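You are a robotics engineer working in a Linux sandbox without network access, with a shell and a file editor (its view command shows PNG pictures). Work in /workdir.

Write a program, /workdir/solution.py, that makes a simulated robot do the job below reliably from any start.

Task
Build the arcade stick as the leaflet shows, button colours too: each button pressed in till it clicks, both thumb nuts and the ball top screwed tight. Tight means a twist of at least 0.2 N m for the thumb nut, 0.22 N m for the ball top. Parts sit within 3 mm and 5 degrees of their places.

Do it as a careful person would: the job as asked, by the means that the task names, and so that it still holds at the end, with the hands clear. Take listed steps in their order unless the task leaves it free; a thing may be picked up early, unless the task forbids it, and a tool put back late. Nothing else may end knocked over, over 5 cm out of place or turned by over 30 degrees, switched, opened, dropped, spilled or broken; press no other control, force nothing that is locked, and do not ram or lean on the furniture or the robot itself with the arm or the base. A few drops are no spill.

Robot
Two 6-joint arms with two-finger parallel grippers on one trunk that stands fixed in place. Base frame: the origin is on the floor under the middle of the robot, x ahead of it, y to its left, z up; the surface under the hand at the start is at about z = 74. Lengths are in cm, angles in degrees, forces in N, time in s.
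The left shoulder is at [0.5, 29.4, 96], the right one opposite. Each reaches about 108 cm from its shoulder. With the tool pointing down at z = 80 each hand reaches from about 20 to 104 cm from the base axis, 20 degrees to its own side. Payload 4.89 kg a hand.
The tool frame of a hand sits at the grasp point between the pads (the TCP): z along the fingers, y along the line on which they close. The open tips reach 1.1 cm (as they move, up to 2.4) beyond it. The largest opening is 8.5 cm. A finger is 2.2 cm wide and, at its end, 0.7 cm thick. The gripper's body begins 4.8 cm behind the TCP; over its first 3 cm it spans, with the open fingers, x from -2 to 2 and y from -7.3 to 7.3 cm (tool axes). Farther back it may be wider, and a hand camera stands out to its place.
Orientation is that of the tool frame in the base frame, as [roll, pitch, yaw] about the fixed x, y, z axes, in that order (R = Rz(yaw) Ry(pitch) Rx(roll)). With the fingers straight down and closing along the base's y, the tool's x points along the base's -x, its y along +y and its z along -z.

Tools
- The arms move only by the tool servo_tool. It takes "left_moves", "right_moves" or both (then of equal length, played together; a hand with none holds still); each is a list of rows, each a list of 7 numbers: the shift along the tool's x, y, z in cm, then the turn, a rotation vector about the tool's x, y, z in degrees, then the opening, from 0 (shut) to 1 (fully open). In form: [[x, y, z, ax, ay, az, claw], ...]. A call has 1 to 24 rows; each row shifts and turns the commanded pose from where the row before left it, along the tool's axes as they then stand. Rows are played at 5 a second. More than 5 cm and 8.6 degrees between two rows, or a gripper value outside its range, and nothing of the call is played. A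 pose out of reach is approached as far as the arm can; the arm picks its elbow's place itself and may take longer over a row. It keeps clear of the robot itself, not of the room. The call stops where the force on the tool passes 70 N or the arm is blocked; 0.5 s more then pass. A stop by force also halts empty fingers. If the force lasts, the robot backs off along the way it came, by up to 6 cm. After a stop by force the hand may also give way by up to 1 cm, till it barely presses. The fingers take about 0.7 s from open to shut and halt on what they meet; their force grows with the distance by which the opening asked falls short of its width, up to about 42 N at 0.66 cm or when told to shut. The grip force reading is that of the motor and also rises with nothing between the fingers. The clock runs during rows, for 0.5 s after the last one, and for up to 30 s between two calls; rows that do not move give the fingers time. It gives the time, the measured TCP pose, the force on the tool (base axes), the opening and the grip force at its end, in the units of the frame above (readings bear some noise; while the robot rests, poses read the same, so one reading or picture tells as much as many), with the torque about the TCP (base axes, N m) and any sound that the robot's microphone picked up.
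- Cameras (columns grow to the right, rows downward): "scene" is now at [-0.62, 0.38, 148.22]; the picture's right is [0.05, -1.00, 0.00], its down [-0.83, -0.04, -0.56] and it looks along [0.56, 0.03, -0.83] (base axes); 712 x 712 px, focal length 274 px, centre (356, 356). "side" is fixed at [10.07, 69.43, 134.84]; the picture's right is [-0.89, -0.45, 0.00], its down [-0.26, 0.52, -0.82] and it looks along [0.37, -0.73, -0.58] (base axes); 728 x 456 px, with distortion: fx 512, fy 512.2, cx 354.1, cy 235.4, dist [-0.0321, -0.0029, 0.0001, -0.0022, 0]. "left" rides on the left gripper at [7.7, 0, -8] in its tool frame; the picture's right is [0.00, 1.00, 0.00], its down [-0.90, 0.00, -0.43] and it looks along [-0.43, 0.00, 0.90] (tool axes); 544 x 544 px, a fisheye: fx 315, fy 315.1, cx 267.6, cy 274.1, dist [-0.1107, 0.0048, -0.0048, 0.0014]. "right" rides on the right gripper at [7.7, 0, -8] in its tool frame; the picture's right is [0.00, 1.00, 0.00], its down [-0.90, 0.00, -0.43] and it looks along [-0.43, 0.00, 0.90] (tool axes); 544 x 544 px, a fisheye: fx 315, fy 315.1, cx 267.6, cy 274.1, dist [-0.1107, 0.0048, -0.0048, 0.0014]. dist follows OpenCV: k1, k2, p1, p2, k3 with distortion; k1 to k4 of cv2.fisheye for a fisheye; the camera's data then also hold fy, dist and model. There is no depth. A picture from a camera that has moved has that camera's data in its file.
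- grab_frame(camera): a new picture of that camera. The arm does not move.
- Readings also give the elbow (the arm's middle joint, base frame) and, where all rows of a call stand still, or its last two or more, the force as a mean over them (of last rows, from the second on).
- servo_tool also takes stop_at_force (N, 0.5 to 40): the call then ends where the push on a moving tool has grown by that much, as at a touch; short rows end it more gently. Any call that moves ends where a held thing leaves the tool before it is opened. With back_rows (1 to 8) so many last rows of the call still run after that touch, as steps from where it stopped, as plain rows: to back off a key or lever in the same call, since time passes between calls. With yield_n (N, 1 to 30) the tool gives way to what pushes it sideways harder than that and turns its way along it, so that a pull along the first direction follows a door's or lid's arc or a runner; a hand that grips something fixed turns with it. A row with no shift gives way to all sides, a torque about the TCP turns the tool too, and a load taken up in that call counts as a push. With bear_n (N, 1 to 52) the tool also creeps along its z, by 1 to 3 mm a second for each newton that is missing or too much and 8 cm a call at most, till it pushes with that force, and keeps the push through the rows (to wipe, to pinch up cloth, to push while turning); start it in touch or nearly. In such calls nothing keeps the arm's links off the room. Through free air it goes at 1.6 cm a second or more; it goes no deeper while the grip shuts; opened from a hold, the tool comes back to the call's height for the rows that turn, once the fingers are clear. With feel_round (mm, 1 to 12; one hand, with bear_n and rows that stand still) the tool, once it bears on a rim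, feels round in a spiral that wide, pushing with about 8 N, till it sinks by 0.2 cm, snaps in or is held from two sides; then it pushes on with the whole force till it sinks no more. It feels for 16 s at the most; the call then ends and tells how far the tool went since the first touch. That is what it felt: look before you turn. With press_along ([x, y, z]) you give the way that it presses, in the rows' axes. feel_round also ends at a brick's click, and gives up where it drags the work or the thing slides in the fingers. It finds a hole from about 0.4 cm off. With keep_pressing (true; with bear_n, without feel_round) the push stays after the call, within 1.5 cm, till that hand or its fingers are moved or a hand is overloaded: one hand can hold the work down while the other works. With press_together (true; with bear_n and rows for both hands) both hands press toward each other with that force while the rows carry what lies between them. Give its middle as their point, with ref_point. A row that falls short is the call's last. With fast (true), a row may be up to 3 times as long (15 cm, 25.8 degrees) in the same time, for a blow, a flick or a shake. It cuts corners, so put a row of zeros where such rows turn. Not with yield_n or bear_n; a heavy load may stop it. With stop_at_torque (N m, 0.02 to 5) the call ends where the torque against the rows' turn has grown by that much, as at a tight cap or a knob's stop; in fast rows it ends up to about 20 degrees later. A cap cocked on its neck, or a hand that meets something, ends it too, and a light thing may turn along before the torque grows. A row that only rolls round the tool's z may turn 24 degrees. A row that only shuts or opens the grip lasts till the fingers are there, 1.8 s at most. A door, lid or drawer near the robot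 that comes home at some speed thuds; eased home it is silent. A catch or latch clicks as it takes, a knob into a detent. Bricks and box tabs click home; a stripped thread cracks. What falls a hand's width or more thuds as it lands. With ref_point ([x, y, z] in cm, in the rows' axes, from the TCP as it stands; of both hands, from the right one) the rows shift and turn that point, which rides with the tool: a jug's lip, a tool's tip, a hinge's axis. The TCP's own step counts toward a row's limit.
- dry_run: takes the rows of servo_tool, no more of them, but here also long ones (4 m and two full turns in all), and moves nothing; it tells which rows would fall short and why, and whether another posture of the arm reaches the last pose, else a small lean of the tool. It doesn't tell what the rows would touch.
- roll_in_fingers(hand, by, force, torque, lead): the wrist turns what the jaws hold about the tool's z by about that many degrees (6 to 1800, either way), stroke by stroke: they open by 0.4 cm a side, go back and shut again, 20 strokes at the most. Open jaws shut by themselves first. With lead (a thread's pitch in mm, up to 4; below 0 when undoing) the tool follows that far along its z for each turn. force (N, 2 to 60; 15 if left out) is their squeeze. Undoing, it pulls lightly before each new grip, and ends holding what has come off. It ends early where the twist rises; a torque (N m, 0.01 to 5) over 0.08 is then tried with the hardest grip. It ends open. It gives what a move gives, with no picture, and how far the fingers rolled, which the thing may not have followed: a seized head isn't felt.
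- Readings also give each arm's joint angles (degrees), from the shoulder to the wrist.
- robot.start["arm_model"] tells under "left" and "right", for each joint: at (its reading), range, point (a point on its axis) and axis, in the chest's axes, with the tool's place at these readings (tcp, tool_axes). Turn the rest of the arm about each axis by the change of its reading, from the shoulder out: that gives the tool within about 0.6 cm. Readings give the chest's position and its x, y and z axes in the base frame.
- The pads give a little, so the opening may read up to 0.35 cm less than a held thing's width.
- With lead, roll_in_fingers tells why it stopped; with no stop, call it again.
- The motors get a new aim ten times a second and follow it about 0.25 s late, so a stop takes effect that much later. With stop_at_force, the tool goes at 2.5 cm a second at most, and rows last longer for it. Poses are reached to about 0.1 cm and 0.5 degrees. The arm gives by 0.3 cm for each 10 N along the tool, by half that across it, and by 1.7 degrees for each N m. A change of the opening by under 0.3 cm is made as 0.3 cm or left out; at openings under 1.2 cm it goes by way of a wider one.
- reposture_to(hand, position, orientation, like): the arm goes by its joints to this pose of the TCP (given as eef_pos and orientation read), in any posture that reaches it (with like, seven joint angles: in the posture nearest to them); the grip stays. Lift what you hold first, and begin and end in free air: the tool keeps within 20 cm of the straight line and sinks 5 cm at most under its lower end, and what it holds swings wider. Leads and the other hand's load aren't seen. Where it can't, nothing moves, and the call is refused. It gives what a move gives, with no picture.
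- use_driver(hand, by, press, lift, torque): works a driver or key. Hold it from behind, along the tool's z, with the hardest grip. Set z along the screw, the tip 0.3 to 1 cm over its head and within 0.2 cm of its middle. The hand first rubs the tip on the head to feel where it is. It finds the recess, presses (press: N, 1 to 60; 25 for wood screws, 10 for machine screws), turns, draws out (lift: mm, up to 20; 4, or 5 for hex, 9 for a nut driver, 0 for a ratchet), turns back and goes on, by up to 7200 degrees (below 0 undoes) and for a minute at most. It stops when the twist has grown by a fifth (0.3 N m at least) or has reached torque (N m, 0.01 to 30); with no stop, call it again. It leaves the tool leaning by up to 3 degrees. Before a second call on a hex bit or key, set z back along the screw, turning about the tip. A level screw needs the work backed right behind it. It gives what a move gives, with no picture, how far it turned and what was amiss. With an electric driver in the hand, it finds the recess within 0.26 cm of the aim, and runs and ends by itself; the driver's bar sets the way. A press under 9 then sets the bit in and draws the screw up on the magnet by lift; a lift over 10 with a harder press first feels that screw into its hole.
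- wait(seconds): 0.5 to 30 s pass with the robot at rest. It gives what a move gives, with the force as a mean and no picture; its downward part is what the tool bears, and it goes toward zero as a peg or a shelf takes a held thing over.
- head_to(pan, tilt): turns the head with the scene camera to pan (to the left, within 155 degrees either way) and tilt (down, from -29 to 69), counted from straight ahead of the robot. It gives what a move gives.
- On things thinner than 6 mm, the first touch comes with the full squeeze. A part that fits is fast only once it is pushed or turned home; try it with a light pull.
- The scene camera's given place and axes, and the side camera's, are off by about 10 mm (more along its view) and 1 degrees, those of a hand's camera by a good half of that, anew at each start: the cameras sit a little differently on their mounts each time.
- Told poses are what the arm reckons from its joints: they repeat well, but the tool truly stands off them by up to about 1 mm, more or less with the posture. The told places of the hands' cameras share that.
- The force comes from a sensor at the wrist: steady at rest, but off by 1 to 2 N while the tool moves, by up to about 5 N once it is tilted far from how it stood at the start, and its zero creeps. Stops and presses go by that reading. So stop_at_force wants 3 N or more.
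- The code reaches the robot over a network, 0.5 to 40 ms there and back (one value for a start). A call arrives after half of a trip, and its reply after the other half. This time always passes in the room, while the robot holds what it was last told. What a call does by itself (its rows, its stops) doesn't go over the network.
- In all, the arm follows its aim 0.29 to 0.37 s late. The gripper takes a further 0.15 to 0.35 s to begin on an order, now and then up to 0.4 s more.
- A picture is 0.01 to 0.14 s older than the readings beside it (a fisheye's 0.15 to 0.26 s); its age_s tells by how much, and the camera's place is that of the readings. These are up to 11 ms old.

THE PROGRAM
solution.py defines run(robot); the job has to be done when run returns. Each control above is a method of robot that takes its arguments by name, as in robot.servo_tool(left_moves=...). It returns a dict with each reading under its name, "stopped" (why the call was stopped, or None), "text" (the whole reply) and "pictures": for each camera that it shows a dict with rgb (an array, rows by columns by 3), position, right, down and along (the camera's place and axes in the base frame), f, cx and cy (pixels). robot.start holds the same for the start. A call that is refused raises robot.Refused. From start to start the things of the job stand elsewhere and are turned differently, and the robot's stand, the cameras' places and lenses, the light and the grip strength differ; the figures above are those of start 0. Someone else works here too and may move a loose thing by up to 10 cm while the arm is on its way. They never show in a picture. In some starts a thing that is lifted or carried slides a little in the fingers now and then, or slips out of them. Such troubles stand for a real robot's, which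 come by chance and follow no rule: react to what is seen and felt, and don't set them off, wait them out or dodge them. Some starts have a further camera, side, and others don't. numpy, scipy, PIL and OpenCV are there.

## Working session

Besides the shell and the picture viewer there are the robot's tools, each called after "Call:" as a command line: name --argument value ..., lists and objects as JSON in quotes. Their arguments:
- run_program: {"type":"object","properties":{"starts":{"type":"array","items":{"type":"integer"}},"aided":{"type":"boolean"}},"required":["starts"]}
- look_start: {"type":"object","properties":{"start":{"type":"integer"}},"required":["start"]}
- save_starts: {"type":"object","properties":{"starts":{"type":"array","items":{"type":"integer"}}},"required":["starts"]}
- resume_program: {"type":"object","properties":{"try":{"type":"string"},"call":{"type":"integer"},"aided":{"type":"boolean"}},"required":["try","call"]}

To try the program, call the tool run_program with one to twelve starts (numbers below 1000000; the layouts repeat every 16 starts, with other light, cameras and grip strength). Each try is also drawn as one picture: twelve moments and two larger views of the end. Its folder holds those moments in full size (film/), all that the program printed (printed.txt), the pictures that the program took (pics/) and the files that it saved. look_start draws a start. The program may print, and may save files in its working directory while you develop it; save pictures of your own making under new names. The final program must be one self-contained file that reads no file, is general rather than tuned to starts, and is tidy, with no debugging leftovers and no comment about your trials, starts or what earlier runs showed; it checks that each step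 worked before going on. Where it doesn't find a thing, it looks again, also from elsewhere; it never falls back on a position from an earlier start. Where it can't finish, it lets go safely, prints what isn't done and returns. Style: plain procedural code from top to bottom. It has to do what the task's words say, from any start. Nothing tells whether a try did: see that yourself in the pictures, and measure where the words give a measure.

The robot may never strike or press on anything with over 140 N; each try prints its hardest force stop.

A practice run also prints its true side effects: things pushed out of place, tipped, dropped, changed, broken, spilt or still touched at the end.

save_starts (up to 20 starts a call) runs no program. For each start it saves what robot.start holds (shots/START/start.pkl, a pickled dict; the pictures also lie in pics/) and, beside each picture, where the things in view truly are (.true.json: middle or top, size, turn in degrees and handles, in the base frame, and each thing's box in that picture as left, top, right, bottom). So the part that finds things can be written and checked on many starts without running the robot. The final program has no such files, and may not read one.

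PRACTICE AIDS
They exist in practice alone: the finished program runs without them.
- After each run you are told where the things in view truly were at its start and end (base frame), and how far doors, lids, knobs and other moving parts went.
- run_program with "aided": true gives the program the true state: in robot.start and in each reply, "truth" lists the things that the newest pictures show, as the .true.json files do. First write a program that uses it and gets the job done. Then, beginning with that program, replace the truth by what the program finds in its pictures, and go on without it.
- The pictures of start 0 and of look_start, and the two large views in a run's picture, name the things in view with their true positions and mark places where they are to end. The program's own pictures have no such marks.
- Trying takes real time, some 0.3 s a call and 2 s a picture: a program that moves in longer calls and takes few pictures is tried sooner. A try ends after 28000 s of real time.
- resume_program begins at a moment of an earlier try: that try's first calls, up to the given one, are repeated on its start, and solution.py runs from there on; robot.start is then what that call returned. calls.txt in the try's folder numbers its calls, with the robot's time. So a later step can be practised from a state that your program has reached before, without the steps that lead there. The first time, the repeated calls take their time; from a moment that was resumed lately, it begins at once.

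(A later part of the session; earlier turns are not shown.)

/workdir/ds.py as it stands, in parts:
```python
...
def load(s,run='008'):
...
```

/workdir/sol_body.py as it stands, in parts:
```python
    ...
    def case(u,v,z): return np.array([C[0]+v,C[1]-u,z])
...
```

```bash
cd /workdir && cat src/30_camera.py
```

```text
# ---------------------------------------------------------------- pictures

def mounted(view, mount):
    """The view with the camera's told place corrected for how it sits on its mount."""
    corrected = SimpleNamespace(**vars(view))
    corrected.pos = view.told.pos + view.told.rot @ mount[:3]
    corrected.rot = view.told.rot @ rotation(mount[3:])
    return corrected


def look(arm):
    picture = arm.robot.grab_frame(camera=arm.side)["pictures"][arm.side]
    told = pose(picture["position"], np.transpose([picture["right"], picture["down"], picture["along"]]))
    view = SimpleNamespace(rgb=np.asarray(picture["rgb"], np.uint8), told=told, dist=picture["dist"],
                           focal=np.array([picture["f"], picture["fy"]]),
                           centre=np.array([picture["cx"], picture["cy"]]),
                           tool=tool_pose(arm), gap=reading(arm, "finger_gap"))
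    return mounted(view, arm.mount)


def viewpoint(target, distance, yaw, pitch=0.0):
    """The tool pose that puts the target in the middle of the hand's picture."""
    rot = tool_rotation(yaw, pitch)
    return pose(target - rot @ (CAMERA_LOOK * distance + CAMERA_PLACE), rot)


def lens(view, theta):
    k, t = view.dist, theta * theta
    return 1 + t * (k[0] + t * (k[1] + t * (k[2] + t * k[3])))


def project(view, points):
    q = (points - view.pos) @ view.rot
    radius = np.hypot(q[..., 0], q[..., 1]) + 1e-9
    theta = np.minimum(np.arctan2(radius, q[..., 2]), 1.3)
    return view.centre + view.focal * q[..., :2] * (theta * lens(view, theta) / radius)[..., None]


def rays(view, pixels):
    q = (np.asarray(pixels, float) - view.centre) / view.focal
    theta = bent = np.linalg.norm(q, axis=-1)
    for _ in range(10):
        theta = bent / lens(view, theta)
    return np.concatenate([unit(q) * np.sin(theta)[..., None], np.cos(theta)[..., None]], -1) @ view.rot.T


def on_level(view, pixels, z):
    direction = rays(view, pixels)
    return view.pos + direction * ((z - view.pos[2]) / np.minimum(direction[..., 2], -0.05))[..., None]


def in_picture(view, pixels):
    size = np.array(view.rgb.shape[1::-1])
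    inside = np.all((pixels > 4) & (pixels < size - 5), axis=-1)
    return inside & (np.linalg.norm((pixels - view.centre) / view.focal, axis=-1) < 0.87)


def sample(image, pixels):
    pixels = pixels.astype(np.float32)
    return cv2.remap(image, pixels[..., 0], pixels[..., 1], cv2.INTER_LINEAR)


def level_grid(centre, half, cell):
    """Points on a level plane; rows run along the base's y, columns along its x."""
    xs, ys = (np.arange(-int(h / cell), int(h / cell) + 1) * cell for h in half)
    return np.stack([*np.meshgrid(xs + centre[0], ys + centre[1]), np.full((len(ys), len(xs)), centre[2])], -1)


# ---------------------------------------------------------------- finding things by their edges
# An outline is a list of edge points; each row holds the point, the direction in which one
# leaves the face there, the edge's tangent, and whether the face is brighter (1) or darker (-1)
# than what lies beyond, or either (0).

def outline_rows(points, outward, polarity):
    return np.column_stack([points, outward, np.cross(UP, outward), np.full(len(points), polarity)])


def circle(x, y, z, radius, polarity, hole=False):
    a = np.linspace(0, 2 * np.pi, int(14 + 18 * radius), endpoint=False)
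    radial = np.column_stack([np.cos(a), np.sin(a), 0 * a])
    return outline_rows([x, y, z] + radius * radial, -radial if hole else radial, polarity)


def rectangle(x, y, z, half_x, half_y, polarity, spacing=0.3):
    sides = []
    for outward, distance, length in [((1, 0), half_x, half_y), ((-1, 0), half_x, half_y),
                                      ((0, 1), half_y, half_x), ((0, -1), half_y, half_x)]:
        outward = np.array([*outward, 0.0])
        along = np.linspace(0.15 - length, length - 0.15, int(2 * length / spacing) + 1)[:, None]
        points = [x, y, z] + distance * outward + along * np.cross(UP, outward)
        sides.append(outline_rows(points, np.tile(outward, (len(points), 1)), polarity))
    return np.vstack(sides)


def projected_edges(view, edges, frame):
    """The edge points in the picture, their outward normals there, and which of them are in sight."""
    points = edges[:, :3] @ frame.rot.T + frame.pos
    pixels = project(view, points)
    normals = unit(project(view, points + 0.01 * edges[:, 6:9] @ frame.rot.T) - pixels)[:, ::-1] * [1, -1]
    outward = project(view, points + 0.01 * edges[:, 3:6] @ frame.rot.T) - pixels
    normals *= np.where((outward * normals).sum(1) < 0, -1, 1)[:, None]
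    return pixels, normals, in_picture(view, pixels) & ~behind_hand(view, points)


def edge_field(image):
    """Edge direction at each pixel as a complex number of twice its angle; weak edges count less."""
    image = cv2.GaussianBlur(image.astype(np.float32), (0, 0), 0.8)
    gx, gy = (cv2.Sobel(image, cv2.CV_32F, *order, scale=1 / 8) for order in ((1, 0), (0, 1)))
    weight = 1 / ((gx ** 2 + gy ** 2).sum(2) + 40)
    real, imaginary = (cv2.GaussianBlur(f.sum(2) * weight, (0, 0), 0.8) for f in (gx ** 2 - gy ** 2, 2 * gx * gy))
    return real + 1j * imaginary


def edge_offsets(view, pixels, normals, polarity, reach):
    """For each pixel, how far along its normal the best step in colour lies, and how high it is."""
    steps = np.arange(-reach - 1.5, reach + 1.6, 0.5)
    line, image = pixels[:, None] + steps[:, None] * normals[:, None], view.rgb.astype(np.float32)
    profile = np.mean([sample(image, line + normals[:, None, ::-1] * [aside, -aside]) for aside in (-1, 0, 1)], 0)

    def rise(values):
        change = values[:, :-4] - values[:, 4:]
        return np.where(polarity[:, None] == 0, np.sqrt((change ** 2).mean(2)), polarity[:, None] * change.mean(2))

    height = rise(profile)
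    score = height if reach > 2 else rise((profile / 255) ** 2.2)     # blur is even only in linear light
    best = score[:, 1:-1].argmax(1) + 1
    rows = np.arange(len(best))
    before, peak, after = score[rows, best - 1], score[rows, best], score[rows, best + 1]
    fine = np.clip(0.5 * (before - after) / np.minimum(before - 2 * peak + after, -1e-9), -1, 1)
    return steps[best + 2] + 0.5 * fine, np.where(peak >= np.maximum(before, after), height[rows, best], 0)


def nudged(frame, change):
    return pose(frame.pos + change[:3], rotation(change[3:]) @ frame.rot)


def fit_edges(views, edges_of, start, spread, reaches, contrast=8):
    """Refines a pose till its edges lie on those of the pictures. spread tells how far each of
    x, y, z and the three turns may be off. The result's support is the share of edges found."""
    change, stiffness = np.zeros(6), 1 / np.maximum(np.array(spread, float), 1e-3) ** 2
    for reach in reaches:
        frame, matches = nudged(start, change), []
        for view in views:
            edges = edges_of(view, frame)
            pixels, normals, seen = projected_edges(view, edges, frame)
            if seen.any():
                offset, height = edge_offsets(view, pixels[seen], normals[seen], edges[seen, 9], reach)
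                goal = (pixels[seen] * normals[seen]).sum(1) + offset
                matches.append((view, edges[seen, :3], normals[seen], goal, height > contrast))
        if not matches:
            return SimpleNamespace(pos=start.pos, rot=start.rot, support=0.0, count=0)

        def misses(trial):
            f = nudged(start, trial)
            return np.concatenate([(project(v, p @ f.rot.T + f.pos) * n).sum(1) - g for v, p, n, g, _ in matches])

        found = np.concatenate([m[4] for m in matches])
        miss = misses(change)
        slopes = np.column_stack([(misses(change + 0.01 * e) - miss) / 0.01 for e in np.eye(6)])
        step, scale = np.zeros(6), max(0.4, reach / 4)
        for _ in range(6):
            weighted = slopes.T * (found / (1 + ((miss + slopes @ step) / scale) ** 2) / (3 * scale) ** 2)
            step = -np.linalg.solve(weighted @ slopes + np.diag(stiffness), weighted @ miss + stiffness * change)
        change = change + step
    frame = nudged(start, change)
    good = found & (np.abs(misses(change)) < 1.0)
    return SimpleNamespace(pos=frame.pos, rot=frame.rot, support=good.mean(), count=int(good.sum()))


def fit_outline(views, outline, start, spread, reaches=(6, 4, 3, 2, 2), far_edges_only=True):
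    """Edges whose wall faces the camera are double lines, so they are left out by default."""
    def edges_of(view, frame):
        to_camera = unit((view.pos - frame.pos) @ frame.rot - outline[:, :3])
        return outline[(to_camera * outline[:, 3:6]).sum(1) < (0.05 if far_edges_only else 2)]

    return fit_edges(views, edges_of, start, spread, reaches)


def match_outline(view, outline, centre, half, yaws, cell=0.15, keep=3):
    """Searches a level area for a flat outline. Returns the best poses, the best first."""
    margin = int(np.linalg.norm(outline[:, :2], axis=1).max() / cell) + 1
    grid = level_grid(centre, np.add(half, margin * cell), cell)
    pixels = project(view, grid)
    field = edge_field(sample(view.rgb, pixels)) * in_picture(view, pixels)
    found = []
    for yaw in yaws:
        points, normals = outline[:, :3] @ spin(yaw).T, outline[:, 3:6] @ spin(yaw).T
        cells = tuple((np.round(points[:, 1::-1] / cell).astype(int) + margin).T)
        kernel = np.zeros((2 * margin + 1, 2 * margin + 1), complex)
        np.add.at(kernel, cells, (normals[:, :2] @ [1, 1j]) ** 2)
        score = sum(cv2.matchTemplate(np.float32(part(field)), np.float32(part(kernel)), cv2.TM_CCORR)
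                    for part in (np.real, np.imag))
        _, best, _, (column, row) = cv2.minMaxLoc(score)
        found.append((best, yaw, grid[row + margin, column + margin]))
    poses = []
    for _, yaw, pos in sorted(found, key=lambda f: -f[0]):
        if all(np.linalg.norm(pos - p.pos) > 1.5 or abs(wrap(yaw - heading(p.rot[:, 0]))) > 20 for p in poses):
            poses.append(pose(pos, spin(yaw)))
    return poses[:keep]


def hand_boxes(gap):
    """The hand as boxes in the tool frame, each given by two opposite corners."""
    tip, half = tip_reach(gap), gap / 2
    boxes = []
    for s in (1, -1):
        boxes += [((-1.12, s * half, tip - 2.0), (1.12, s * (half + 0.75), tip)),
                  ((-1.12, s * half, tip - 3.8), (1.12, s * (half + 1.4), tip - 2.0)),
                  ((-1.9, s * max(half - 0.1, 0), tip - 5.6), (1.9, s * (half + 3.2), tip - 3.8)),
                  ((-2.0, s * min(half, 1.0 + half / 2), -6.0), (2.0, s * 7.3, tip - 5.6))]
    return np.array(boxes + [((-2.0, -7.3, -7.8), (2.0, 7.3, -4.8))])


def behind_hand(view, points):
    """Which of the points the hand hides from its own camera."""
    eye = (view.pos - view.tool.pos) @ view.tool.rot
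    sight = (points - view.pos) @ view.tool.rot
    ends = (hand_boxes(view.gap)[:, :, None] - eye) / np.where(np.abs(sight) < 1e-6, 1e-6, sight)
    enter, leave = ends.min(1).max(2), ends.max(1).min(2)
    return ((enter < leave + 0.012) & (enter > 0) & (enter < 1)).any(0)


# ---------------------------------------------------------------- the flat parts

def panel_outline(holes=None):
    holes = [(*place, HOLE_RADIUS[colour]) for colour, place in BUTTONS] if holes is None else holes
    holes = holes + [(*LEVER_PLACE, 1.2)] + [(*stud, 0.35) for stud in STUDS]
    return np.vstack([rectangle(0, 0, 0, *CASE_HALF, 1, 0.5)] + [circle(x, y, 0, r, 1, True) for x, y, r in holes])


def calibrate(arm, panel):
    """Learns how the camera sits on the hand, from views of the panel. Returns the panel's pose."""
    outline, yaw = panel_outline(), natural_yaw(arm, panel.pos) / 2
    stations = [pose(panel.pos + 9.5 * UP, tool_rotation(yaw + turn)) for turn in (-70, 0, 70)]
    stations += [viewpoint(panel.pos, 20, yaw + 50, 27), viewpoint(panel.pos, 21, yaw, -15)]
    views, fits = [], []
    for station in stations:
        move(arm, station, gap=FULL_GAP)
        view = look(arm)
        rough = match_outline(view, outline, panel.pos, (1.8, 1.8), heading(panel.rot[:, 0]) + np.arange(-3, 4))[0]
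        fit = fit_outline([view], outline, rough, [1, 1, 1, 3, 3, 3], (8, 6, 4, 3, 2, 2))
        if fit.support > 0.6 and fit.count > 150:
            views.append(view)
            fits.append(fit)
    if len(views) < 4:
        return None
    points = outline[::4, :3]
    seen = [project(view, points @ fit.rot.T + fit.pos) for view, fit in zip(views, fits)]

    def misses(x):
        placed = points @ (rotation(x[9:]) @ panel.rot).T + panel.pos + x[6:9]
        return np.concatenate([(project(mounted(view, x[:6]), placed) - pixels)[in_picture(view, pixels)].ravel()
                               for view, pixels in zip(views, seen)] + [x[:6]])

    result = least_squares(misses, np.r_[arm.mount, np.zeros(6)], loss="soft_l1")
    if np.median(np.abs(result.fun)) > 1.0:
        return None
    arm.mount = result.x[:6]
    return nudged(panel, result.x[6:])
```

```bash
cd /workdir && cat src/40_blobs.py src/45_round.py src/dev_hooks.py devlib.py ds.py
```

```text
# ---------------------------------------------------------------- patches of colour

def tints(rgb):
    """For each colour, how strongly each pixel shows it, and from what strength on that counts."""
    r, g, b = np.moveaxis(np.log(rgb.astype(np.float32) + 8), -1, 0)
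    return {"red": (np.maximum(r - np.maximum(g, b), 0.1), 0.35),
            "yellow": (np.maximum(np.minimum(r, g) - b, 0.1), 0.2),
            "green": (np.maximum(g - np.maximum(r, b), 0.0), 0.12),
            "blue": (np.maximum(b - g, 0.0), 0.15),
            "white": (np.minimum(np.minimum(r, g), b), 0.14),
            "grey": (np.minimum(r - b, -0.1), 0.3),
            "black": (-np.maximum(np.maximum(r, g), b), 0.55)}


def standing_out(strength, length):
    """What is left of the strength when all that runs on for this many cells is taken off."""
    ground = []
    for angle in range(0, 180, 15):
        line = np.zeros((2 * (length // 2) + 1,) * 2, np.uint8)
        end = np.round(spin(angle)[:2, 0] * (length // 2)).astype(int)
        cv2.line(line, tuple((length // 2 - end).tolist()), tuple((length // 2 + end).tolist()), 1)
        ground.append(cv2.morphologyEx(strength, cv2.MORPH_OPEN, line))
    return strength - np.max(ground, 0)


def find_blobs(view, centre, half, cell=0.15):
    grid = level_grid(centre, half, cell)
    pixels = project(view, grid)
    image = cv2.GaussianBlur(sample(view.rgb, pixels), (0, 0), 0.9)
    coarse = grid[::4, ::4]
    hidden = behind_hand(view, coarse.reshape(-1, 3)).reshape(coarse.shape[:2])
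    hidden = cv2.dilate(cv2.resize(hidden.astype(np.uint8), grid.shape[1::-1]), np.ones((7, 7)))
    seen = in_picture(view, pixels) & (hidden == 0)
    blobs = []
    for colour, (strength, least) in tints(image).items():
        strength = standing_out(strength, int(8 / cell))
        mask = cv2.morphologyEx(((strength > least) & seen).astype(np.uint8), cv2.MORPH_CLOSE, np.ones((3, 3)))
        cv2.drawContours(mask, cv2.findContours(mask, cv2.RETR_EXTERNAL, cv2.CHAIN_APPROX_SIMPLE)[0], -1, 1, -1)
        depth = cv2.distanceTransform(np.pad(mask, 1), cv2.DIST_L2, 5)[1:-1, 1:-1] * cell
        depth = cv2.GaussianBlur(depth, (0, 0), 0.7) + 0.06
        while depth.max() > (0.45 if colour == "black" else 0.8):
            _, radius, _, (column, row) = cv2.minMaxLoc(depth)
            cv2.circle(depth, (column, row), int((radius + 1.0) / cell), 0, -1)
            blobs.append(SimpleNamespace(colour=colour, pos=grid[row, column], radius=radius, view=view))
    return blobs
# ---------------------------------------------------------------- round parts
# A round part's frame lies in its middle, with z along its axis. Its profile lists (z, radius)
# from the bottom up; its rings are circles that show on it within its silhouette.

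def round_part(name, profile, rings=()):
    profile = np.array([(profile[0][0], 0), *profile, (profile[-1][0], 0)])
    return SimpleNamespace(name=name, profile=profile, rings=rings, radius=profile[:, 1].max(), half=-profile[0, 0])


BIG_BUTTON = round_part("button", [(-1.4, 1.33), (-1.18, 1.46), (0.68, 1.46), (0.68, 1.7), (0.78, 1.68), (0.95, 1.4),
                                   (0.95, 1.25), (1.27, 1.24), (1.42, 0.8)], [(1.27, 1.24)])
SMALL_BUTTON = round_part("small button", [(-1.3, 0.97), (-1.08, 1.15), (0.5, 1.15), (0.5, 1.38), (0.7, 1.36),
                                           (0.7, 0.96), (1.1, 0.95), (1.28, 0.68)], [(1.1, 0.95)])
NUT = round_part("thumb nut", [(-0.7, 0.6), (-0.4, 0.6), (-0.4, 1.28), (0.48, 1.28), (0.66, 1.19)],
                 [(0.66, 1.19), (0.66, 0.33), (-0.7, 0.33)])
SLEEVE = round_part("sleeve", [(-1.6, 0.65), (1.6, 0.65)], [(1.6, 0.5), (-1.6, 0.5)])
WASHER = round_part("washer", [(-0.1, 1.9), (0.1, 1.9)], [(0.1, 0.71)])
BALL = round_part("ball top", [(1.75 * np.sin(a), 1.75 * np.cos(a)) for a in np.linspace(-1.3, 1.5, 15)])


def round_edges(shape):
    """A function that gives the part's visible edges for a view and a pose."""
    heights, radii = shape.profile.T
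    corners = [circle(0, 0, z, r, 0) for z, r in shape.profile[1:-1]]
    rings = [circle(0, 0, z, r, 0) for z, r in shape.rings]
    slopes = np.diff(shape.profile, axis=0)

    def edges_of(view, frame):
        eye, rows = (view.pos - frame.pos) @ frame.rot, list(rings)
        for i, edges in enumerate(corners):
            sight = eye - edges[:, :3]
            below, above = (dz * (sight * edges[:, 3:6]).sum(1) > dr * sight[:, 2] for dz, dr in slopes[i:i + 2])
            if tuple(shape.profile[i + 1]) not in shape.rings:
                rows.append(edges[below != above])
        for (z, r), (dz, dr) in zip(shape.profile, slopes):
            if dr == 0 and np.hypot(*eye[:2]) > 2 * r:
                for side in (1, -1):
                    outward = spin(heading(eye) + side * np.degrees(np.arccos(r / np.hypot(*eye[:2]))))[:, 0]
                    count = int(dz * np.hypot(*unit(eye)[:2]) / 0.2)
                    rows += [[*(r * outward + h * UP), *outward, *UP, 0] for h in np.linspace(z, z + dz, count + 2)[1:-1]]
        rows = np.vstack(rows)
        sight = rows[:, None, :3] + unit(eye - rows[:, None, :3]) * np.geomspace(0.08, 4, 28)[:, None]
        inside = np.interp(sight[..., 2], heights, radii, 0, 0) - np.hypot(sight[..., 0], sight[..., 1])
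        return rows[(inside < 0.02).all(1)]

    return edges_of


def resting_height(shape, axis):
    """How high the part's middle is over its lowest point when its axis points this way."""
    return (shape.profile @ [-axis[2], np.hypot(*axis[:2])]).max()


def fit_round(views, shape, near, tray, reach=1.2):
    """The pose in which this part, resting near that place, best explains the pictures."""
    edges_of, fields = round_edges(shape), [edge_field(view.rgb) for view in views]
    lifts = (-TRAY_THICKNESS, -0.3, 0.0) + {WASHER.name: (1.0,), BALL.name: (0.3,)}.get(shape.name, ())
    shifts = np.vstack([level_grid([0, 0, lift], (reach, reach), 0.13).reshape(-1, 3) for lift in lifts])
    tilts = {BALL.name: (0,), WASHER.name: (0, 20), SLEEVE.name: (0, 75, 90)}.get(shape.name, (0, 20, 40, 62, 83, 140, 180))
    guesses = []
    for tilt in tilts:
        for azimuth in np.linspace(0, 360, 1 + int(20 * np.sin(np.radians(tilt))), endpoint=False):
            rot = spin(azimuth) @ rotation([0, tilt, 0])
            frame, score = pose([near[0], near[1], tray + resting_height(shape, rot[:, 2])], rot), 0
            for view, field in zip(views, fields):
                pixels, normals, seen = projected_edges(view, edges_of(view, frame), frame)
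                moved = project(view, frame.pos + shifts) - project(view, frame.pos)
                at = np.clip(np.round(pixels[seen] + moved[:, None]).astype(int), 0, len(field) - 1)
                score = score + (field[at[..., 1], at[..., 0]] @ (normals[seen] @ [1, -1j]) ** 2).real - 0.2 * seen.sum()
            guesses.append((score.max(), pose(frame.pos + shifts[score.argmax()], rot)))
    fits = [fit_edges(views, edges_of, guess, [0.3, 0.3, 0.3, 10, 10, 10], (4, 3, 3, 2, 2))
            for _, guess in sorted(guesses, key=lambda g: -g[0])[:4]]
    for fit in fits:
        fit.shape, fit.score = shape, fit.count * (2 - 1 / max(fit.support, 0.01))
    return max(fits, key=lambda fit: fit.score)


def colour_of(views, fit):
    """The colour that most of the part shows."""
    inner, outer = [], []
    for view in views:
        facing = rotation(swing(UP, view.pos - fit.pos))
        radius = 0.4 if fit.shape is SLEEVE else 0.8 * fit.shape.radius
        for found, radii in ((inner, np.linspace(0.5, 1, 4) * radius), (outer, [2.4, 2.8])):
            points = np.vstack([circle(0, 0, 0, r, 0)[:, :3] for r in radii]) @ facing.T + fit.pos
            found.append(sample(view.rgb, project(view, points)[None])[0])
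    inner, outer = np.vstack(inner), np.vstack(outer)
    shares = {colour: np.mean(strength > 0.12 + 2 * least) for colour, (strength, least) in tints(inner).items()
              if colour in ("red", "yellow", "green", "blue")}
    fit.dbg=(shares, np.median(inner.max(1)) / np.median(outer.max(1)))
    if max(shares.values()) > 0.3:
        return max(shares, key=shares.get)
    return "white" if np.median(inner.max(1)) > 0.8 * np.median(outer.max(1)) else "black"


# ================================================================ development hooks
import json as _json, sys as _sys, time as _time, pickle as _pickle
cv2.setNumThreads(1)
_STD=('eef_pos','orientation','contact_force','torque','finger_gap','finger_force','joint angles','elbow','chest','head pan','joints allow','mean force')
_LOG=[]; _N={'call':0,'pic':0,'t':0,'truth':{}, 't0':_time.time()}
def dlog(*a):
    if not _LOG: _LOG.append(open('log.txt','a'))
    print(*a,file=_LOG[0],flush=True)
def fp(p):
    if p is None: return 'None'
    s='%s rv%s'%(np.round(p.pos,2).tolist(),np.round(rotation_vector(p.rot),1).tolist())
    if hasattr(p,'support'): s+=' sup %.2f n%d'%(p.support,p.count)
    return s
def _stack():
    f=_sys._getframe(2);n=[]
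    while f and f.f_code.co_name!='run':
        if f.f_code.co_name not in('play','<listcomp>','<genexpr>','wrapped','inner'): n.append(f.f_code.co_name)
        f=f.f_back
    return '<'.join(n[:3])
class _Proxy:
    def __init__(s,robot): s._r=robot; s.start=robot.start; s.Refused=robot.Refused; _truth(robot.start)
    def __getattr__(s,name):
        fn=getattr(s._r,name)
        def wrapped(**k):
            _N['call']+=1
            try: r=fn(**k)
            except Exception as e:
                dlog('#%d'%_N['call'],name,'RAISED',repr(e)[:300]); raise
            _N['last']=r
            if name=='dry_run': dlog('#%d'%_N['call'],'dry',r['text'][:200].replace('\n',' | ')); return r
            if name!='grab_frame':
                h=k.get('hand') or ('left' if 'left_moves' in k else 'right')
                extra=[l for l in r['text'].split('\n') if l.strip() and not l.startswith('t:') and not any(x in l.split(':')[0] for x in _STD)]
                ex=' | '.join(extra).replace('the force on the tool changed by as much as was asked; the commanded pose now lies on the row\'s line, as far along as the tool got','TOUCH')
                o={a:b for a,b in k.items() if not a.endswith('_moves') and a!='hand'}
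                _N['t']=r['t']
                dlog('#%d %.0f/%.0f %s %s'%(_N['call'],r['t'],_time.time()-_N['t0'],h[0].upper(),_stack()),o or '',r[h+'_eef_pos'],r[h+'_orientation'],'F',r[h+'_contact_force'],'Tz',r[h+'_torque'][2],'g',r[h+'_finger_gap'],r[h+'_finger_force'],ex)
            _truth(r)
            return r
        return wrapped
def _truth(r):
    new=[]
    for t in r.get('truth') or []:
        key=(t['name'],tuple(t['centre']),t['yaw'],t['tilt'])
        if key not in _N['truth']: _N['truth'][key]=1; new.append('%s %s y%.0f t%.0f'%(t['name'].replace(' arcade button',''),t['centre'],t['yaw'],t['tilt']))
    if new: dlog('      TRUTH','; '.join(new))
_look=look
def look(arm):
    v=_look(arm); _N['pic']+=1; v.id=_N['pic']
    d=dict(vars(v)); d['rgb']=None; d['mount']=arm.mount; d['side']=arm.side; d['tray']=arm.tray; d['truth']=_N['last'].get('truth'); d['where']=_stack()
    d={k:(vars(x) if isinstance(x,SimpleNamespace) else x) for k,x in d.items()}
    _pickle.dump(d,open('views.pk','ab'))
    dlog('#%d'%_N['call'],'    pic',v.id,d['where'])
    return v
_run=run
def run(robot):
    _run(_Proxy(robot))
    print('cpu %.0f s, real %.0f s'%(_time.process_time(),_time.time()-_N['t0']))
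import pickle,json,glob,os,numpy as np,cv2
from types import SimpleNamespace
def views(d):
    metas=[(f,json.load(open(f))) for f in sorted(glob.glob(d+'/pics/*.json')) if 'true' not in f and not os.path.basename(f).startswith('000') and ('left' in f or 'right' in f)]
    out={};f=open(d+'/views.pk','rb');k=0
    while True:
        try: v=pickle.load(f)
        except EOFError: break
        for n in('told','tool'): v[n]=SimpleNamespace(**v[n])
        for j in range(k,len(metas)):
            if np.allclose(metas[j][1]['position'],v['told'].pos,atol=2e-3):
                v['file']=metas[j][0][:-4]+'png';k=j+1;break
        else: continue
        out[v['id']]=SimpleNamespace(**v)
    return out
def ld(v):
    if v.rgb is None: v.rgb=np.ascontiguousarray(cv2.imread(v.file)[...,::-1])
    return v
def save(n,im): cv2.imwrite(n,np.ascontiguousarray(im[...,::-1]) if im.ndim==3 else im)
def tile(ims,cols):
    ims=list(ims)
    while len(ims)%cols: ims.append(0*ims[0])
    return np.vstack([np.hstack(ims[i:i+cols]) for i in range(0,len(ims),cols)])
def label(im,t):
    im=np.ascontiguousarray(im);cv2.putText(im,str(t),(3,13),0,.45,(0,0,0),3);cv2.putText(im,str(t),(3,13),0,.45,(255,255,0));return im
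def bright(im,g=.75): return (255*(im/255.)**g).astype(np.uint8)
if __name__=='__main__':
    import sys
    V=views(sys.argv[1]);cols=int(sys.argv[2]);sc=float(sys.argv[3]);b=list(map(int,sys.argv[4].split(',')))
    save('tmp/a.png',tile([label(cv2.resize(bright(ld(V[int(i)]).rgb[::-1,::-1][b[1]:b[3],b[0]:b[2]]),None,fx=sc,fy=sc,interpolation=cv2.INTER_CUBIC),i) for i in sys.argv[5:]],cols))
# dataset access: close-look pairs with touch-equivalent mount correction
import re,pickle,os
from lib import *; from devlib import *
STARTS=[18,19,20,21,23,24,26,27,28,29,30,31]
def load(s,run='008'):
    d=f'runs/{run}_start{s}';V=views(d);log=open(d+'/log.txt').read()
    cal=[eval(m) for m in re.findall(r'^calib \[.*?\] (\[.*?\])',log,re.M)]
    case=pose(eval(re.search(r'^case (\[.*?\])',log,re.M).group(1)),spin(-90))
    for v in V.values():
        if v.mount.any(): v.pos=v.pos-[0,0,cal[v.side=='right'][2]-76.8]
    C=[v for v in V.values() if 'close' in v.where and v.side=='right']
    pairs=[]
    for a,b in zip(C[::2],C[1::2]):
        T=[t for t in (a.truth or [])+(b.truth or []) if np.hypot(*(np.array(t['centre'][:2])-a.tool.pos[:2]))<1]
        pairs.append(SimpleNamespace(views=[a,b],truth=T[0] if T else None,at=a.tool.pos,start=s))
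    return SimpleNamespace(V=V,pairs=pairs,case=case)
def crop(v,p,half=45,sc=3,g=.8):
    c=project(v,np.array(p,float));x,y=int(c[0]),int(c[1])
    im=np.pad(ld(v).rgb,((half,half),(half,half),(0,0)))[y:y+2*half,x:x+2*half]
    return bright(cv2.resize(im,None,fx=sc,fy=sc,interpolation=cv2.INTER_CUBIC),g),lambda px:tuple(np.round((px-[x-half,y-half]+.5)*sc-.5).astype(int).tolist())
def shape_of(name):
    return {'button':BIG_BUTTON,'nut':NUT,'sleeve':SLEEVE,'washer':WASHER,'top':BALL}[name.split()[-1]]
def overlay(v,edges_of,f,half=44,sc=3,txt=''):
    im,to=crop(v,f.pos,half,sc);im=np.ascontiguousarray(im)
    px,n,seen=projected_edges(v,edges_of(v,f),f)
    for q in px[seen]: cv2.circle(im,to(q),1,(255,0,255),-1)
    return label(im[::-1,::-1],txt)
def tilt(f): return angle_between(f.rot[:,2],UP)
```

```bash
cd /workdir && cat exp1.py; echo ------; cat exp2.py; echo -----; cat tmp/cls.py; echo ----; cat tmp/cls2.py; echo; cat tmp/b0.py
```

```text
def P(p,yaw,pitch=0): return pose(p,tool_rotation(yaw,pitch))
def rise(arm,z,gap=None): move(arm,at_height(arm.aim,z),gap=gap)
def tr(arm,name,near=None):
    r=arm.robot.grab_frame(camera='scene'); l=[t for t in r['truth'] if name in t['name']]
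    return l
def grab(arm,name,near,ztip,width,yaw=90,extra=1.4,yawf=None):
    for k in range(3):
        move(arm,P([near[0],near[1],86],yaw),gap=width+extra)
        move(arm,P([near[0],near[1],max(82.5,ztip+6.5)],yaw))
        look(arm)
        l=[t for t in _N['last']['truth'] if name in t['name'] and t['centre'][2]<79]
        if not l: l=[t for t in tr(arm,name) if t['centre'][2]<79]
        t=min(l,key=lambda t:np.hypot(*(np.array(t['centre'][:2])-near[:2]))) if l else {'centre':near}
        if np.hypot(*(np.array(t['centre'][:2])-near[:2]))>.5: near=np.array(t['centre']); rise(arm,86); continue
        feel_towards(arm,P([near[0],near[1],ztip+tip_reach(width)],yaw),6,.5)
        if abs(set_gap(arm,0)-width)<.5: return True
        rise(arm,86,width+extra)
def seat(arm,target,z_end,force,feel=3):
    move(arm,target); look(arm)
    feel_towards(arm,at_height(target,z_end-.15),4)
    if tool_pose(arm).pos[2]>z_end+.25: press(arm,force,feel_round=feel)
    else: press(arm,force)
def run(robot):
    L,R=new_arm(robot,'left'),new_arm(robot,'right')
    T={t['name']:t for t in robot.start['truth']}
    o=np.array(T['dust washer']['centre'])-[44.2,-26.5,75.7]
    panel=calibrate(L,pose(np.array(T['top panel']['centre'])+[0,0,.2],np.eye(3))); dlog('calib',L.mount.round(2),fp(panel))
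    case=pose(o+[56,5,79.3],spin(-90))
    t=T['lever unit'];grab(L,'lever',np.array(t['centre']),76.7,5.3,wrap(t['yaw'],90)); rise(L,85)
    p=point_of(case,*LEVER_PLACE);move(L,P([p[0],p[1],85],0));seat(L,P([p[0],p[1],81.2],0),79.4,15)
    set_gap(L,6.5);rise(L,88)
    t=T['encoder board'];grab(L,'board',np.array(t['centre']),74.8,3.6,90);rise(L,84)
    p=point_of(case,*BOARD_PLACE);move(L,P([p[0],p[1],84],90));seat(L,P([p[0],p[1],79.8],90),78.35,15)
    set_gap(L,4.8);rise(L,88);look(L)
    a=10.4;p=point_of(panel,2,.7);move(L,P([p[0],p[1],86],90+a),gap=7);move(L,P([p[0],p[1],79.5],90+a))
    feel_towards(L,P([p[0],p[1],77.95],90+a));set_gap(L,0);rise(L,86.5)
    held=compose(inverse(P([p[0],p[1],77.95],90+a)),panel)
    def measure(held,reaches):
        v=look(L);g=compose(tool_pose(L),held)
        r=match_outline(v,panel_outline(),g.pos,(1,1),heading(g.rot[:,0])+np.arange(-8,9))[0]
        f=fit_outline([v],panel_outline(),r,[1,1,1,3,3,3],reaches);dlog('panel',fp(f));return compose(inverse(tool_pose(L)),f)
    held=measure(held,(8,6,4,3,2,2))
    goal=lambda dz:compose(pose(case.pos+[0,0,.4+dz],case.rot),inverse(held))
    move(L,goal(5.5));held=measure(held,(8,6,4,3,2,2));move(L,goal(2.2));held=measure(held,(8,6,4,3,2,2))
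    seat(L,goal(2),goal(0).pos[2],10);measure(held,(8,6,4,3,2,2))
    set_gap(L,7);rise(L,89);look(L);move(L,P([45,42,95],0))
    move(R,P([50,0,95],0))
    top=calibrate(R,pose(case.pos+[0,0,.4],case.rot)); dlog('calib',R.mount.round(2),fp(top))
    def local(ref):
        v=look(R);f=fit_outline([v],panel_outline(),ref,[.3,.3,.1,.3,.3,.5],(4,3,2,2));dlog('local',fp(f));return f
    for t,uv in zip([t for t in robot.start['truth'] if t['name']=='thumb nut'][:2],STUDS):
        rise(R,89);grab(R,'nut',np.array(t['centre']),75.1,2.5);rise(R,87)
        p=point_of(top,*uv);move(R,P([p[0],p[1],87],30));move(R,P([p[0],p[1],84.5],30))
        p=point_of(local(top),*uv);move(R,P([p[0],p[1],84.1],30));feel_towards(R,P([p[0],p[1],82.4],30));press(R,6)
        for k in range(5):
            R.reply=robot.roll_in_fingers(hand='right',by=1800,force=15,torque=.27,lead=1.0);R.aim=tool_pose(R);R.claw=reading(R,'finger_gap')/8.5
            if 'stopped:' in R.reply['text']: break
        rise(R,87);look(R);move(R,P([p[0],p[1],89],0))
    used=[]
    for colour,uv in BUTTONS[3:9]:
        t=[t for t in robot.start['truth'] if t['name'].startswith(colour) and t['centre'] not in used][0];used.append(t['centre'])
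        c=np.array(t['centre']);grab(R,colour,c,c[2]+.1,3.4,60);rise(R,86.5)
        p=point_of(top,*uv);move(R,P([p[0],p[1],86.5],0));move(R,P([p[0],p[1],84.8],0))
        p=point_of(local(top),*uv);move(R,P([p[0],p[1],84.2],0));feel_towards(R,P([p[0],p[1],83.0],0))
        if tool_pose(R).pos[2]>83.2: press(R,8,feel_round=3)
        set_gap(R,4.2);rise(R,85.5);look(R);set_gap(R,0);feel_towards(R,P([p[0],p[1],82.4],0));press(R,12);press(R,25);press(R,40);rise(R,87);look(R)
    c=np.array(T['shaft sleeve']['centre']);grab(R,'sleeve',c,76.5,1.2,90);rise(R,89.5)
    p=point_of(top,*LEVER_PLACE);move(R,P([p[0],p[1],89.5],30));move(R,P([p[0],p[1],88.3],30));p=point_of(local(top),*LEVER_PLACE)
    seat(R,P([p[0],p[1],88],30),83.3,8);set_gap(R,2.5);rise(R,89);look(R)
    c=np.array(T['dust washer']['centre']);grab(R,'washer',c,75.25,3.7,60);rise(R,88)
    move(R,P([p[0],p[1],88],30));seat(R,P([p[0],p[1],86.3],30),82.2,6);set_gap(R,4.6);rise(R,89);look(R)
    c=np.array(T['ball top']['centre']);grab(R,'ball',c,75.5,3.5,0);rise(R,89)
    move(R,P([p[0],p[1],89],30));move(R,P([p[0],p[1],87.2],30));look(R);feel_towards(R,P([p[0],p[1],85],30));press(R,6)
    for k in range(5):
        R.reply=robot.roll_in_fingers(hand='right',by=1800,force=15,torque=.3,lead=1.0);R.aim=tool_pose(R);R.claw=reading(R,'finger_gap')/8.5
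        if 'stopped:' in R.reply['text']: break
    rise(R,92);look(R)
------
def P(p,yaw,pitch=0): return pose(p,tool_rotation(yaw,pitch))
def overview(a,p): move(a,P(p,0));return look(a)
def surveyl(a,p): move(a,P(p,0));return look(a)
def close(a,p,turns=(-35,35),z=86.5):
    p=np.array([p[0],p[1],z]);n=natural_yaw(a,p)
    if abs(wrap(heading(-a.aim.rot[:,0])-n-turns[0]))>abs(wrap(heading(-a.aim.rot[:,0])-n-turns[-1])): turns=turns[::-1]
    for t in turns: move(a,P(p,n+t),gap=8.5);look(a)
def hover(a,p,yaw): move(a,P(p,yaw));look(a)
def run(robot):
    L,R=new_arm(robot,'left'),new_arm(robot,'right')
    TT=robot.start['truth'];T={t['name']:t for t in TT}
    o=np.array(T['dust washer']['centre'])-[44.2,-26.5,75.7]
    case=pose(o+[56,5,79.3],spin(-90));dlog('case',fp(case))
    move(R,P([45,-48,104],0))
    overview(L,[52,22,104])
    p0=pose(o+[51.5,30.5,76.8],np.eye(3))
    move(L,P(p0.pos+[0,0,15],0))
    panel=calibrate(L,p0); dlog('calib',L.mount.round(2),fp(panel))
    surveyl(L,point_of(case,-14,-10,14));surveyl(L,point_of(case,4,-10,14))
    close(L,T['lever unit']['centre'],(-125,-35,35,125),87);close(L,T['encoder board']['centre'],z=87)
    hover(L,point_of(case,4,0,7),90);hover(L,point_of(case,2,.7,7),10);hover(L,point_of(case,-7.5,-.5,6),0)
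    move(L,P([40,55,100],0));move(R,P([45,-20,100],0));move(R,P(p0.pos+[0,0,15],0))
    panel=calibrate(R,p0); dlog('calib',R.mount.round(2),fp(panel));move(R,P(p0.pos+[0,0,15],0))
    blobs=[]
    for u,v in[(-14,-10),(5,-10),(25,-10),(25,14),(4,12)]:
        view=surveyl(R,point_of(case,u,v,14));blobs+=find_blobs(view,point_of(case,u,v-4,-3.2),(19,19))
    goals=[np.array(t['centre']) for t in TT if t['name'] not in('top panel','lever unit','encoder board')]
    skip=[np.array(T[n]['centre']) for n in('lever unit','encoder board')]
    for b in sorted(blobs,key=lambda b:-b.radius):
        q=(b.pos-case.pos)@case.rot
        if abs(q[0])<13.5 and abs(q[1])<9 or q[0]<-17 or q[0]>42 or q[1]<-28 or (q[1]>12.5 and q[0]<24) or b.radius<.7: continue
        if any(np.linalg.norm(b.pos[:2]-g[:2])<2.6 for g in goals) or any(np.linalg.norm(b.pos[:2]-g[:2])<4.3 for g in skip): continue
        goals.append(b.pos);dlog('extra',b.colour,b.pos.round(1),round(b.radius,2))
    goals=goals[:21]
    move(R,P(point_of(case,4,0,9),0))
    while goals:
        k=int(np.argmin([np.linalg.norm(g[:2]-R.aim.pos[:2]) for g in goals]));close(R,goals.pop(k))
-----
import sys; sys.path.insert(0,'/workdir')
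from ds import *
out=[]
for s in map(int,sys.argv[2:]):
    D=load(s)
    for k,p in enumerate(D.pairs):
        t=p.truth;[ld(v) for v in p.views];n=t['name'] if t else ''
        sh=(BIG_BUTTON,BALL) if 'red' in n or 'ball' in n else (BIG_BUTTON,NUT) if 'yellow' in n or 'nut' in n else (BIG_BUTTON,) if 'button' in n else (SMALL_BUTTON,SLEEVE,WASHER)
        fs=[fit_round(p.views,x,p.at+[.3,-.3,0],74.6) for x in sh]
        for f in fs: f.colour=colour_of(p.views,f);f.low=f.pos[2]-resting_height(f.shape,f.rot[:,2])-74.6;f.shape=f.shape.name
        out.append((s,k,t,sorted(fs,key=lambda f:-f.score)))
pickle.dump(out,open(sys.argv[1],'wb'))
----
import sys; sys.path.insert(0,'/workdir')
from ds import *
O=pickle.load(open('tmp/c1.pk','rb'))+pickle.load(open('tmp/c2.pk','rb'))
G={}
for s,k,t,fs in O: G.setdefault(t['name'] if t else 'other',[]).append((s,k,t,fs))
for n,L in G.items():
    if n!='other':
        e=np.array([fs[0].pos-t['centre'] for s,k,t,fs in L]);sup=[fs[0].support for *_,fs in L]
        print(n,len(L),{(fs[0].shape,fs[0].colour) for *_,fs in L},'err',np.abs(e).max(0).round(2),'sup %.2f-%.2f'%(min(sup),np.median(sup)),'margin %.0f'%min(fs[0].score-(fs[1].score if len(fs)>1 else 0) for *_,fs in L),'tilterr %.0f'%max(abs(tilt(fs[0])-t['tilt']) for s,k,t,fs in L),'low %.2f %.2f'%(min(fs[0].low for *_,fs in L),max(fs[0].low for *_,fs in L)),'share %.2f %.2f'%(min(max(fs[0].dbg[0].values()) for *_,fs in L),max(max(fs[0].dbg[0].values()) for *_,fs in L)))
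    else:
        for s,k,t,fs in sorted(L,key=lambda l:(l[3][0].colour,l[3][0].shape,l[3][0].support)):
            f=fs[0]
            if f.support<.58 or f.shape!='small button': print(' ',s,k,f.shape,f.colour,f.pos[:2].round(0),'t%.0f low %.2f sup %.2f n%d ratio %.2f'%(tilt(f),f.low,f.support,f.count,f.dbg[1]),'| %s %.2f'%(fs[1].shape,fs[1].support))

import sys; sys.path.insert(0,'/workdir')
from lib import *; from devlib import *
import pickle,time
ims=[]
for k in map(int,sys.argv[1:]):
    s=pickle.load(open(f'shots/{k}/start.pkl','rb'))
    class R:
        start=s
        def grab_frame(self,camera): return s
    arm=new_arm(R(),'right'); v=look(arm);t=time.time()
    bl=find_blobs(v,[50,-15,76.1],(30,28));print(time.time()-t,end=' ')
    im=sample(v.rgb,project(v,level_grid([50,-15,76.1],(30,28),.15)))
    for b in bl: cv2.circle(im,(int((b.pos[0]-20)/.15),int((b.pos[1]+43)/.15)),int(b.radius/.15)+2,dict(red=(255,0,0),yellow=(255,255,0),green=(0,255,0),blue=(0,0,255),white=(0,255,255),black=(255,0,255))[b.colour],1)
    ims.append(label(im[::-1,::-1].transpose(1,0,2),k))
save('tmp/a.png',tile(ims,4))
```

View /workdir/start0/pics/000_scene.png

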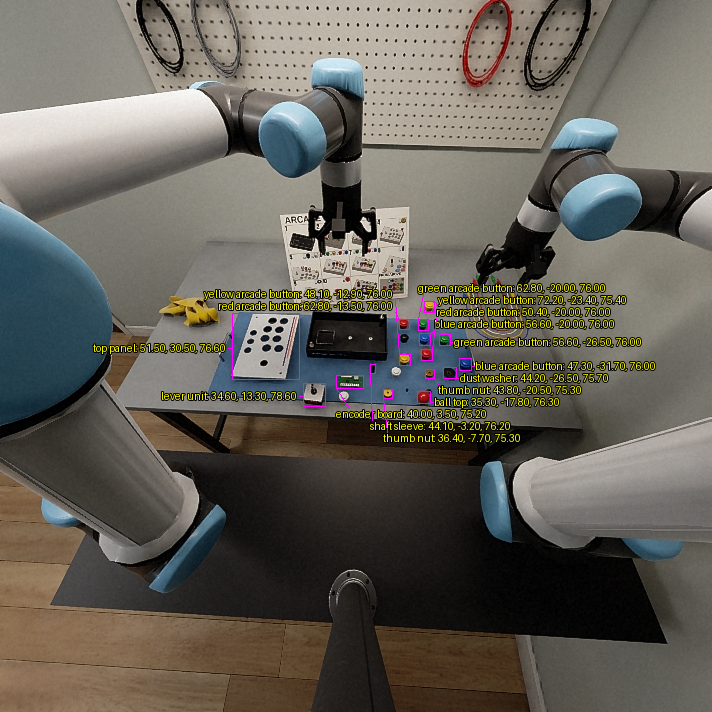

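View /workdir/start0/pics/000_side.png

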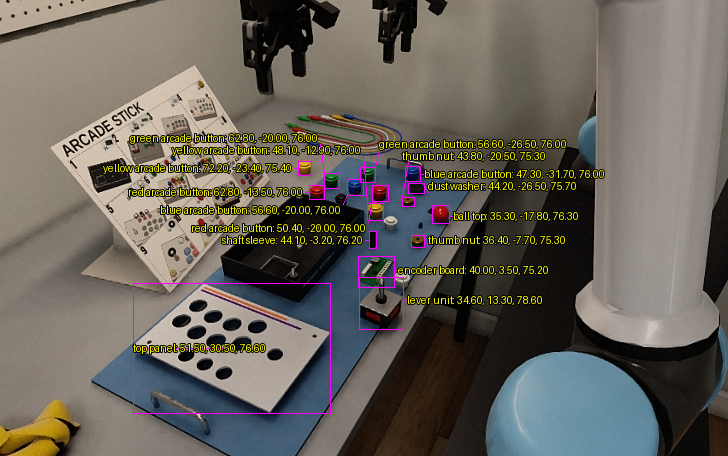

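```bash
cd /workdir && cat > tmp/lay.py <<'E'
import pickle,numpy as np,json,glob
for k in range(16):
    T={}
    for f in sorted(glob.glob(f'shots/{k}/pics/*.true.json'))+sorted(glob.glob(f'shots/{k}/*.true.json')):
        d=json.load(open(f)); d=d if isinstance(d,list) else d.get('things',d)
        for t in d: T[(t['name'],tuple(t.get('centre') or t.get('middle') or t.get('top')))]=t
    w=[t for (n,c),t in T.items() if n=='dust washer'][0]
    o=np.array(w['centre'])-[44.2,-26.5,75.7]; case=o+[56,5,79.3]
    def uv(c): d=np.array(c)-case; return '(%.0f,%.0f)'%(-d[1],d[0])
    print(k,'case',case[:2].round(1),' '.join('%s%s%s'%(t['name'].split()[0][:3] if 'button' in t['name'] else t['name'].split()[-1][:4],uv(t['centre']),('y%.0f'%t['yaw'] if t['name'] in('lever unit','encoder board','top panel') else '')+('t%.0f'%t['tilt'] if t['tilt']>3 else '')) for (n,c),t in sorted(T.items())))
E
python3 tmp/lay.py; python3 devlib.py runs/008_start18 3 1 0,0,544,544 1 7 8 15 16 17
```

```text
0 case [56.  5.] top(23,-21) blu(37,-9) blu(25,1) wash(32,-12) boar(2,-16)y-90 gre(32,1) gre(25,7) unit(-8,-21)y-5 red(25,-6) red(18,7) slee(8,-12) nut(13,-20) nut(26,-12) pane(-26,-4)y0 yel(18,-8) yel(28,16)
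1 case [51.  0.] top(14,-13) blu(30,-18) blu(25,1) wash(32,-12) boar(2,-16)y-90 gre(32,1) gre(25,7) unit(-8,-13)y-157 red(19,2) red(17,10) slee(2,-12) nut(17,-22) nut(6,-10) pane(-26,-4)y0 yel(21,-7) yel(38,8)
2 case [56. 10.] top(30,-22)t152 blu(41,-14)t17 blu(25,-11) wash(32,-12) boar(1,-12)y-110 gre(23,-2) gre(29,1) unit(-11,-13)y75 red(4,-21) red(22,5) slee(22,-24)t90 nut(16,-23)t38 nut(11,-19) pane(-26,-4)y0 yel(17,-7) yel(38,13)t82
3 case [46.  5.] top(18,-21) blu(35,-18) blu(25,-6) wash(32,-12) boar(2,-16)y-90 gre(28,1) gre(25,7) unit(-10,-20)y-172 red(9,-22) red(18,7) slee(3,-22) nut(13,-16) nut(3,-11) pane(-26,-4)y0 yel(18,-6) yel(32,14)
4 case [56.  5.] top(26,-22) blu(32,-6) blu(25,1) wash(32,-12) boar(2,-16)y-90 gre(20,-21) gre(32,1) unit(-7,-12)y-9 red(25,-6) red(17,9) slee(6,-20) nut(10,-23)t37 nut(5,-11) pane(-26,-4)y0 yel(18,-6) yel(37,8)
5 case [66. 10.] top(25,-21) blu(36,-18) blu(25,1) wash(32,-12) boar(3,-18)y-93 gre(32,1) gre(22,10) unit(-10,-16)y-90 red(25,-14) red(16,4) slee(-0,-11) nut(6,-23)t7 nut(11,-17) pane(-26,-4)y0 yel(18,-6) yel(32,16)
6 case [56. 10.] top(23,-19) blu(39,-13) blu(25,1) wash(32,-12) boar(2,-16)y-90 gre(32,1) gre(25,7) unit(-7,-14)y79 red(25,-6) red(20,8) slee(5,-12) nut(6,-22) nut(15,-21) pane(-26,-4)y0 yel(18,-6) yel(32,10)
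7 case [46. 10.] top(25,-18) blu(31,-21) blu(25,1) wash(32,-12) boar(0,-14)y56 gre(32,1) gre(25,7) unit(-12,-15)y99 red(25,-6) red(16,8) slee(20,-22) nut(14,-20) nut(14,-13) pane(-26,-4)y0 yel(16,-5) yel(31,16)
8 case [46. 10.] top(22,-21) blu(32,-22) blu(25,1) wash(32,-12) boar(3,-16)y96 gre(32,1) gre(25,12)t19 unit(-12,-20)y-33 red(26,-5) red(21,-5) slee(10,12)t90 nut(10,-17) nut(16,-6) pane(-26,-4)y0 yel(3,-24)t19 yel(32,9)
9 case [51.  5.] top(23,-22) blu(38,-17) blu(25,1) wash(32,-12) boar(5,-14)y160 gre(32,1) gre(25,8) unit(-12,-18)y-89 red(26,-12) red(18,7) slee(18,-18) nut(12,-14) nut(20,-11) pane(-26,-4)y0 yel(18,-6) yel(40,2)
10 case [46. 10.] top(25,-18) blu(25,1) blu(40,1) wash(32,-12) boar(2,-16)y-90 gre(32,1) gre(25,7) unit(-8,-20)y-31 red(25,-6) red(19,6) slee(2,-20) nut(15,-23)t25 nut(14,-18) pane(-26,-4)y0 yel(18,-6) yel(30,16)
11 case [56. 10.] top(24,-12) blu(38,-18) blu(25,1) wash(32,-12) boar(2,-16)y-90 gre(32,1) gre(25,7) unit(-10,-17)y20 red(24,-7) red(17,8) slee(24,-22) nut(-0,-22) nut(23,-18) pane(-26,-4)y0 yel(12,-12) yel(33,12)t18
12 case [56. 10.] top(23,-21) blu(30,-25)t82 blu(25,1) wash(32,-12) boar(2,-16)y-90 gre(32,1) gre(23,10) unit(-8,-19)y-69 red(25,-6) red(16,8) slee(1,-23) nut(18,-23)t40 nut(8,-17) pane(-26,-4)y0 yel(17,-6) yel(31,16)
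13 case [46. 10.] top(3,-22) blu(35,-20) blu(25,4) wash(32,-12) boar(2,-16)y-90 gre(32,1) gre(27,12)t17 unit(-8,-13)y-173 red(18,-21) red(18,7) slee(14,-4) nut(9,-11) nut(20,-7) pane(-26,-4)y0 yel(15,-12) yel(39,6)
14 case [51. 10.] top(12,-22) blu(34,-21) blu(25,1) wash(32,-12) boar(2,-16)y-90 gre(19,-13) gre(32,1) unit(-10,-16)y-90 red(24,6) red(16,7) slee(25,-21) nut(2,-23)t43 nut(1,-12) pane(-26,-4)y0 yel(13,-12) yel(39,5)
15 case [56. 10.] top(17,-11) blu(35,-19) blu(25,1) wash(32,-12) boar(4,-20)y109 gre(32,1) gre(25,7) unit(-11,-21)y-35 red(25,-6) red(17,9) slee(21,-10) nut(27,-17) nut(3,-11) pane(-26,-4)y0 yel(18,-6) yel(39,8)
```

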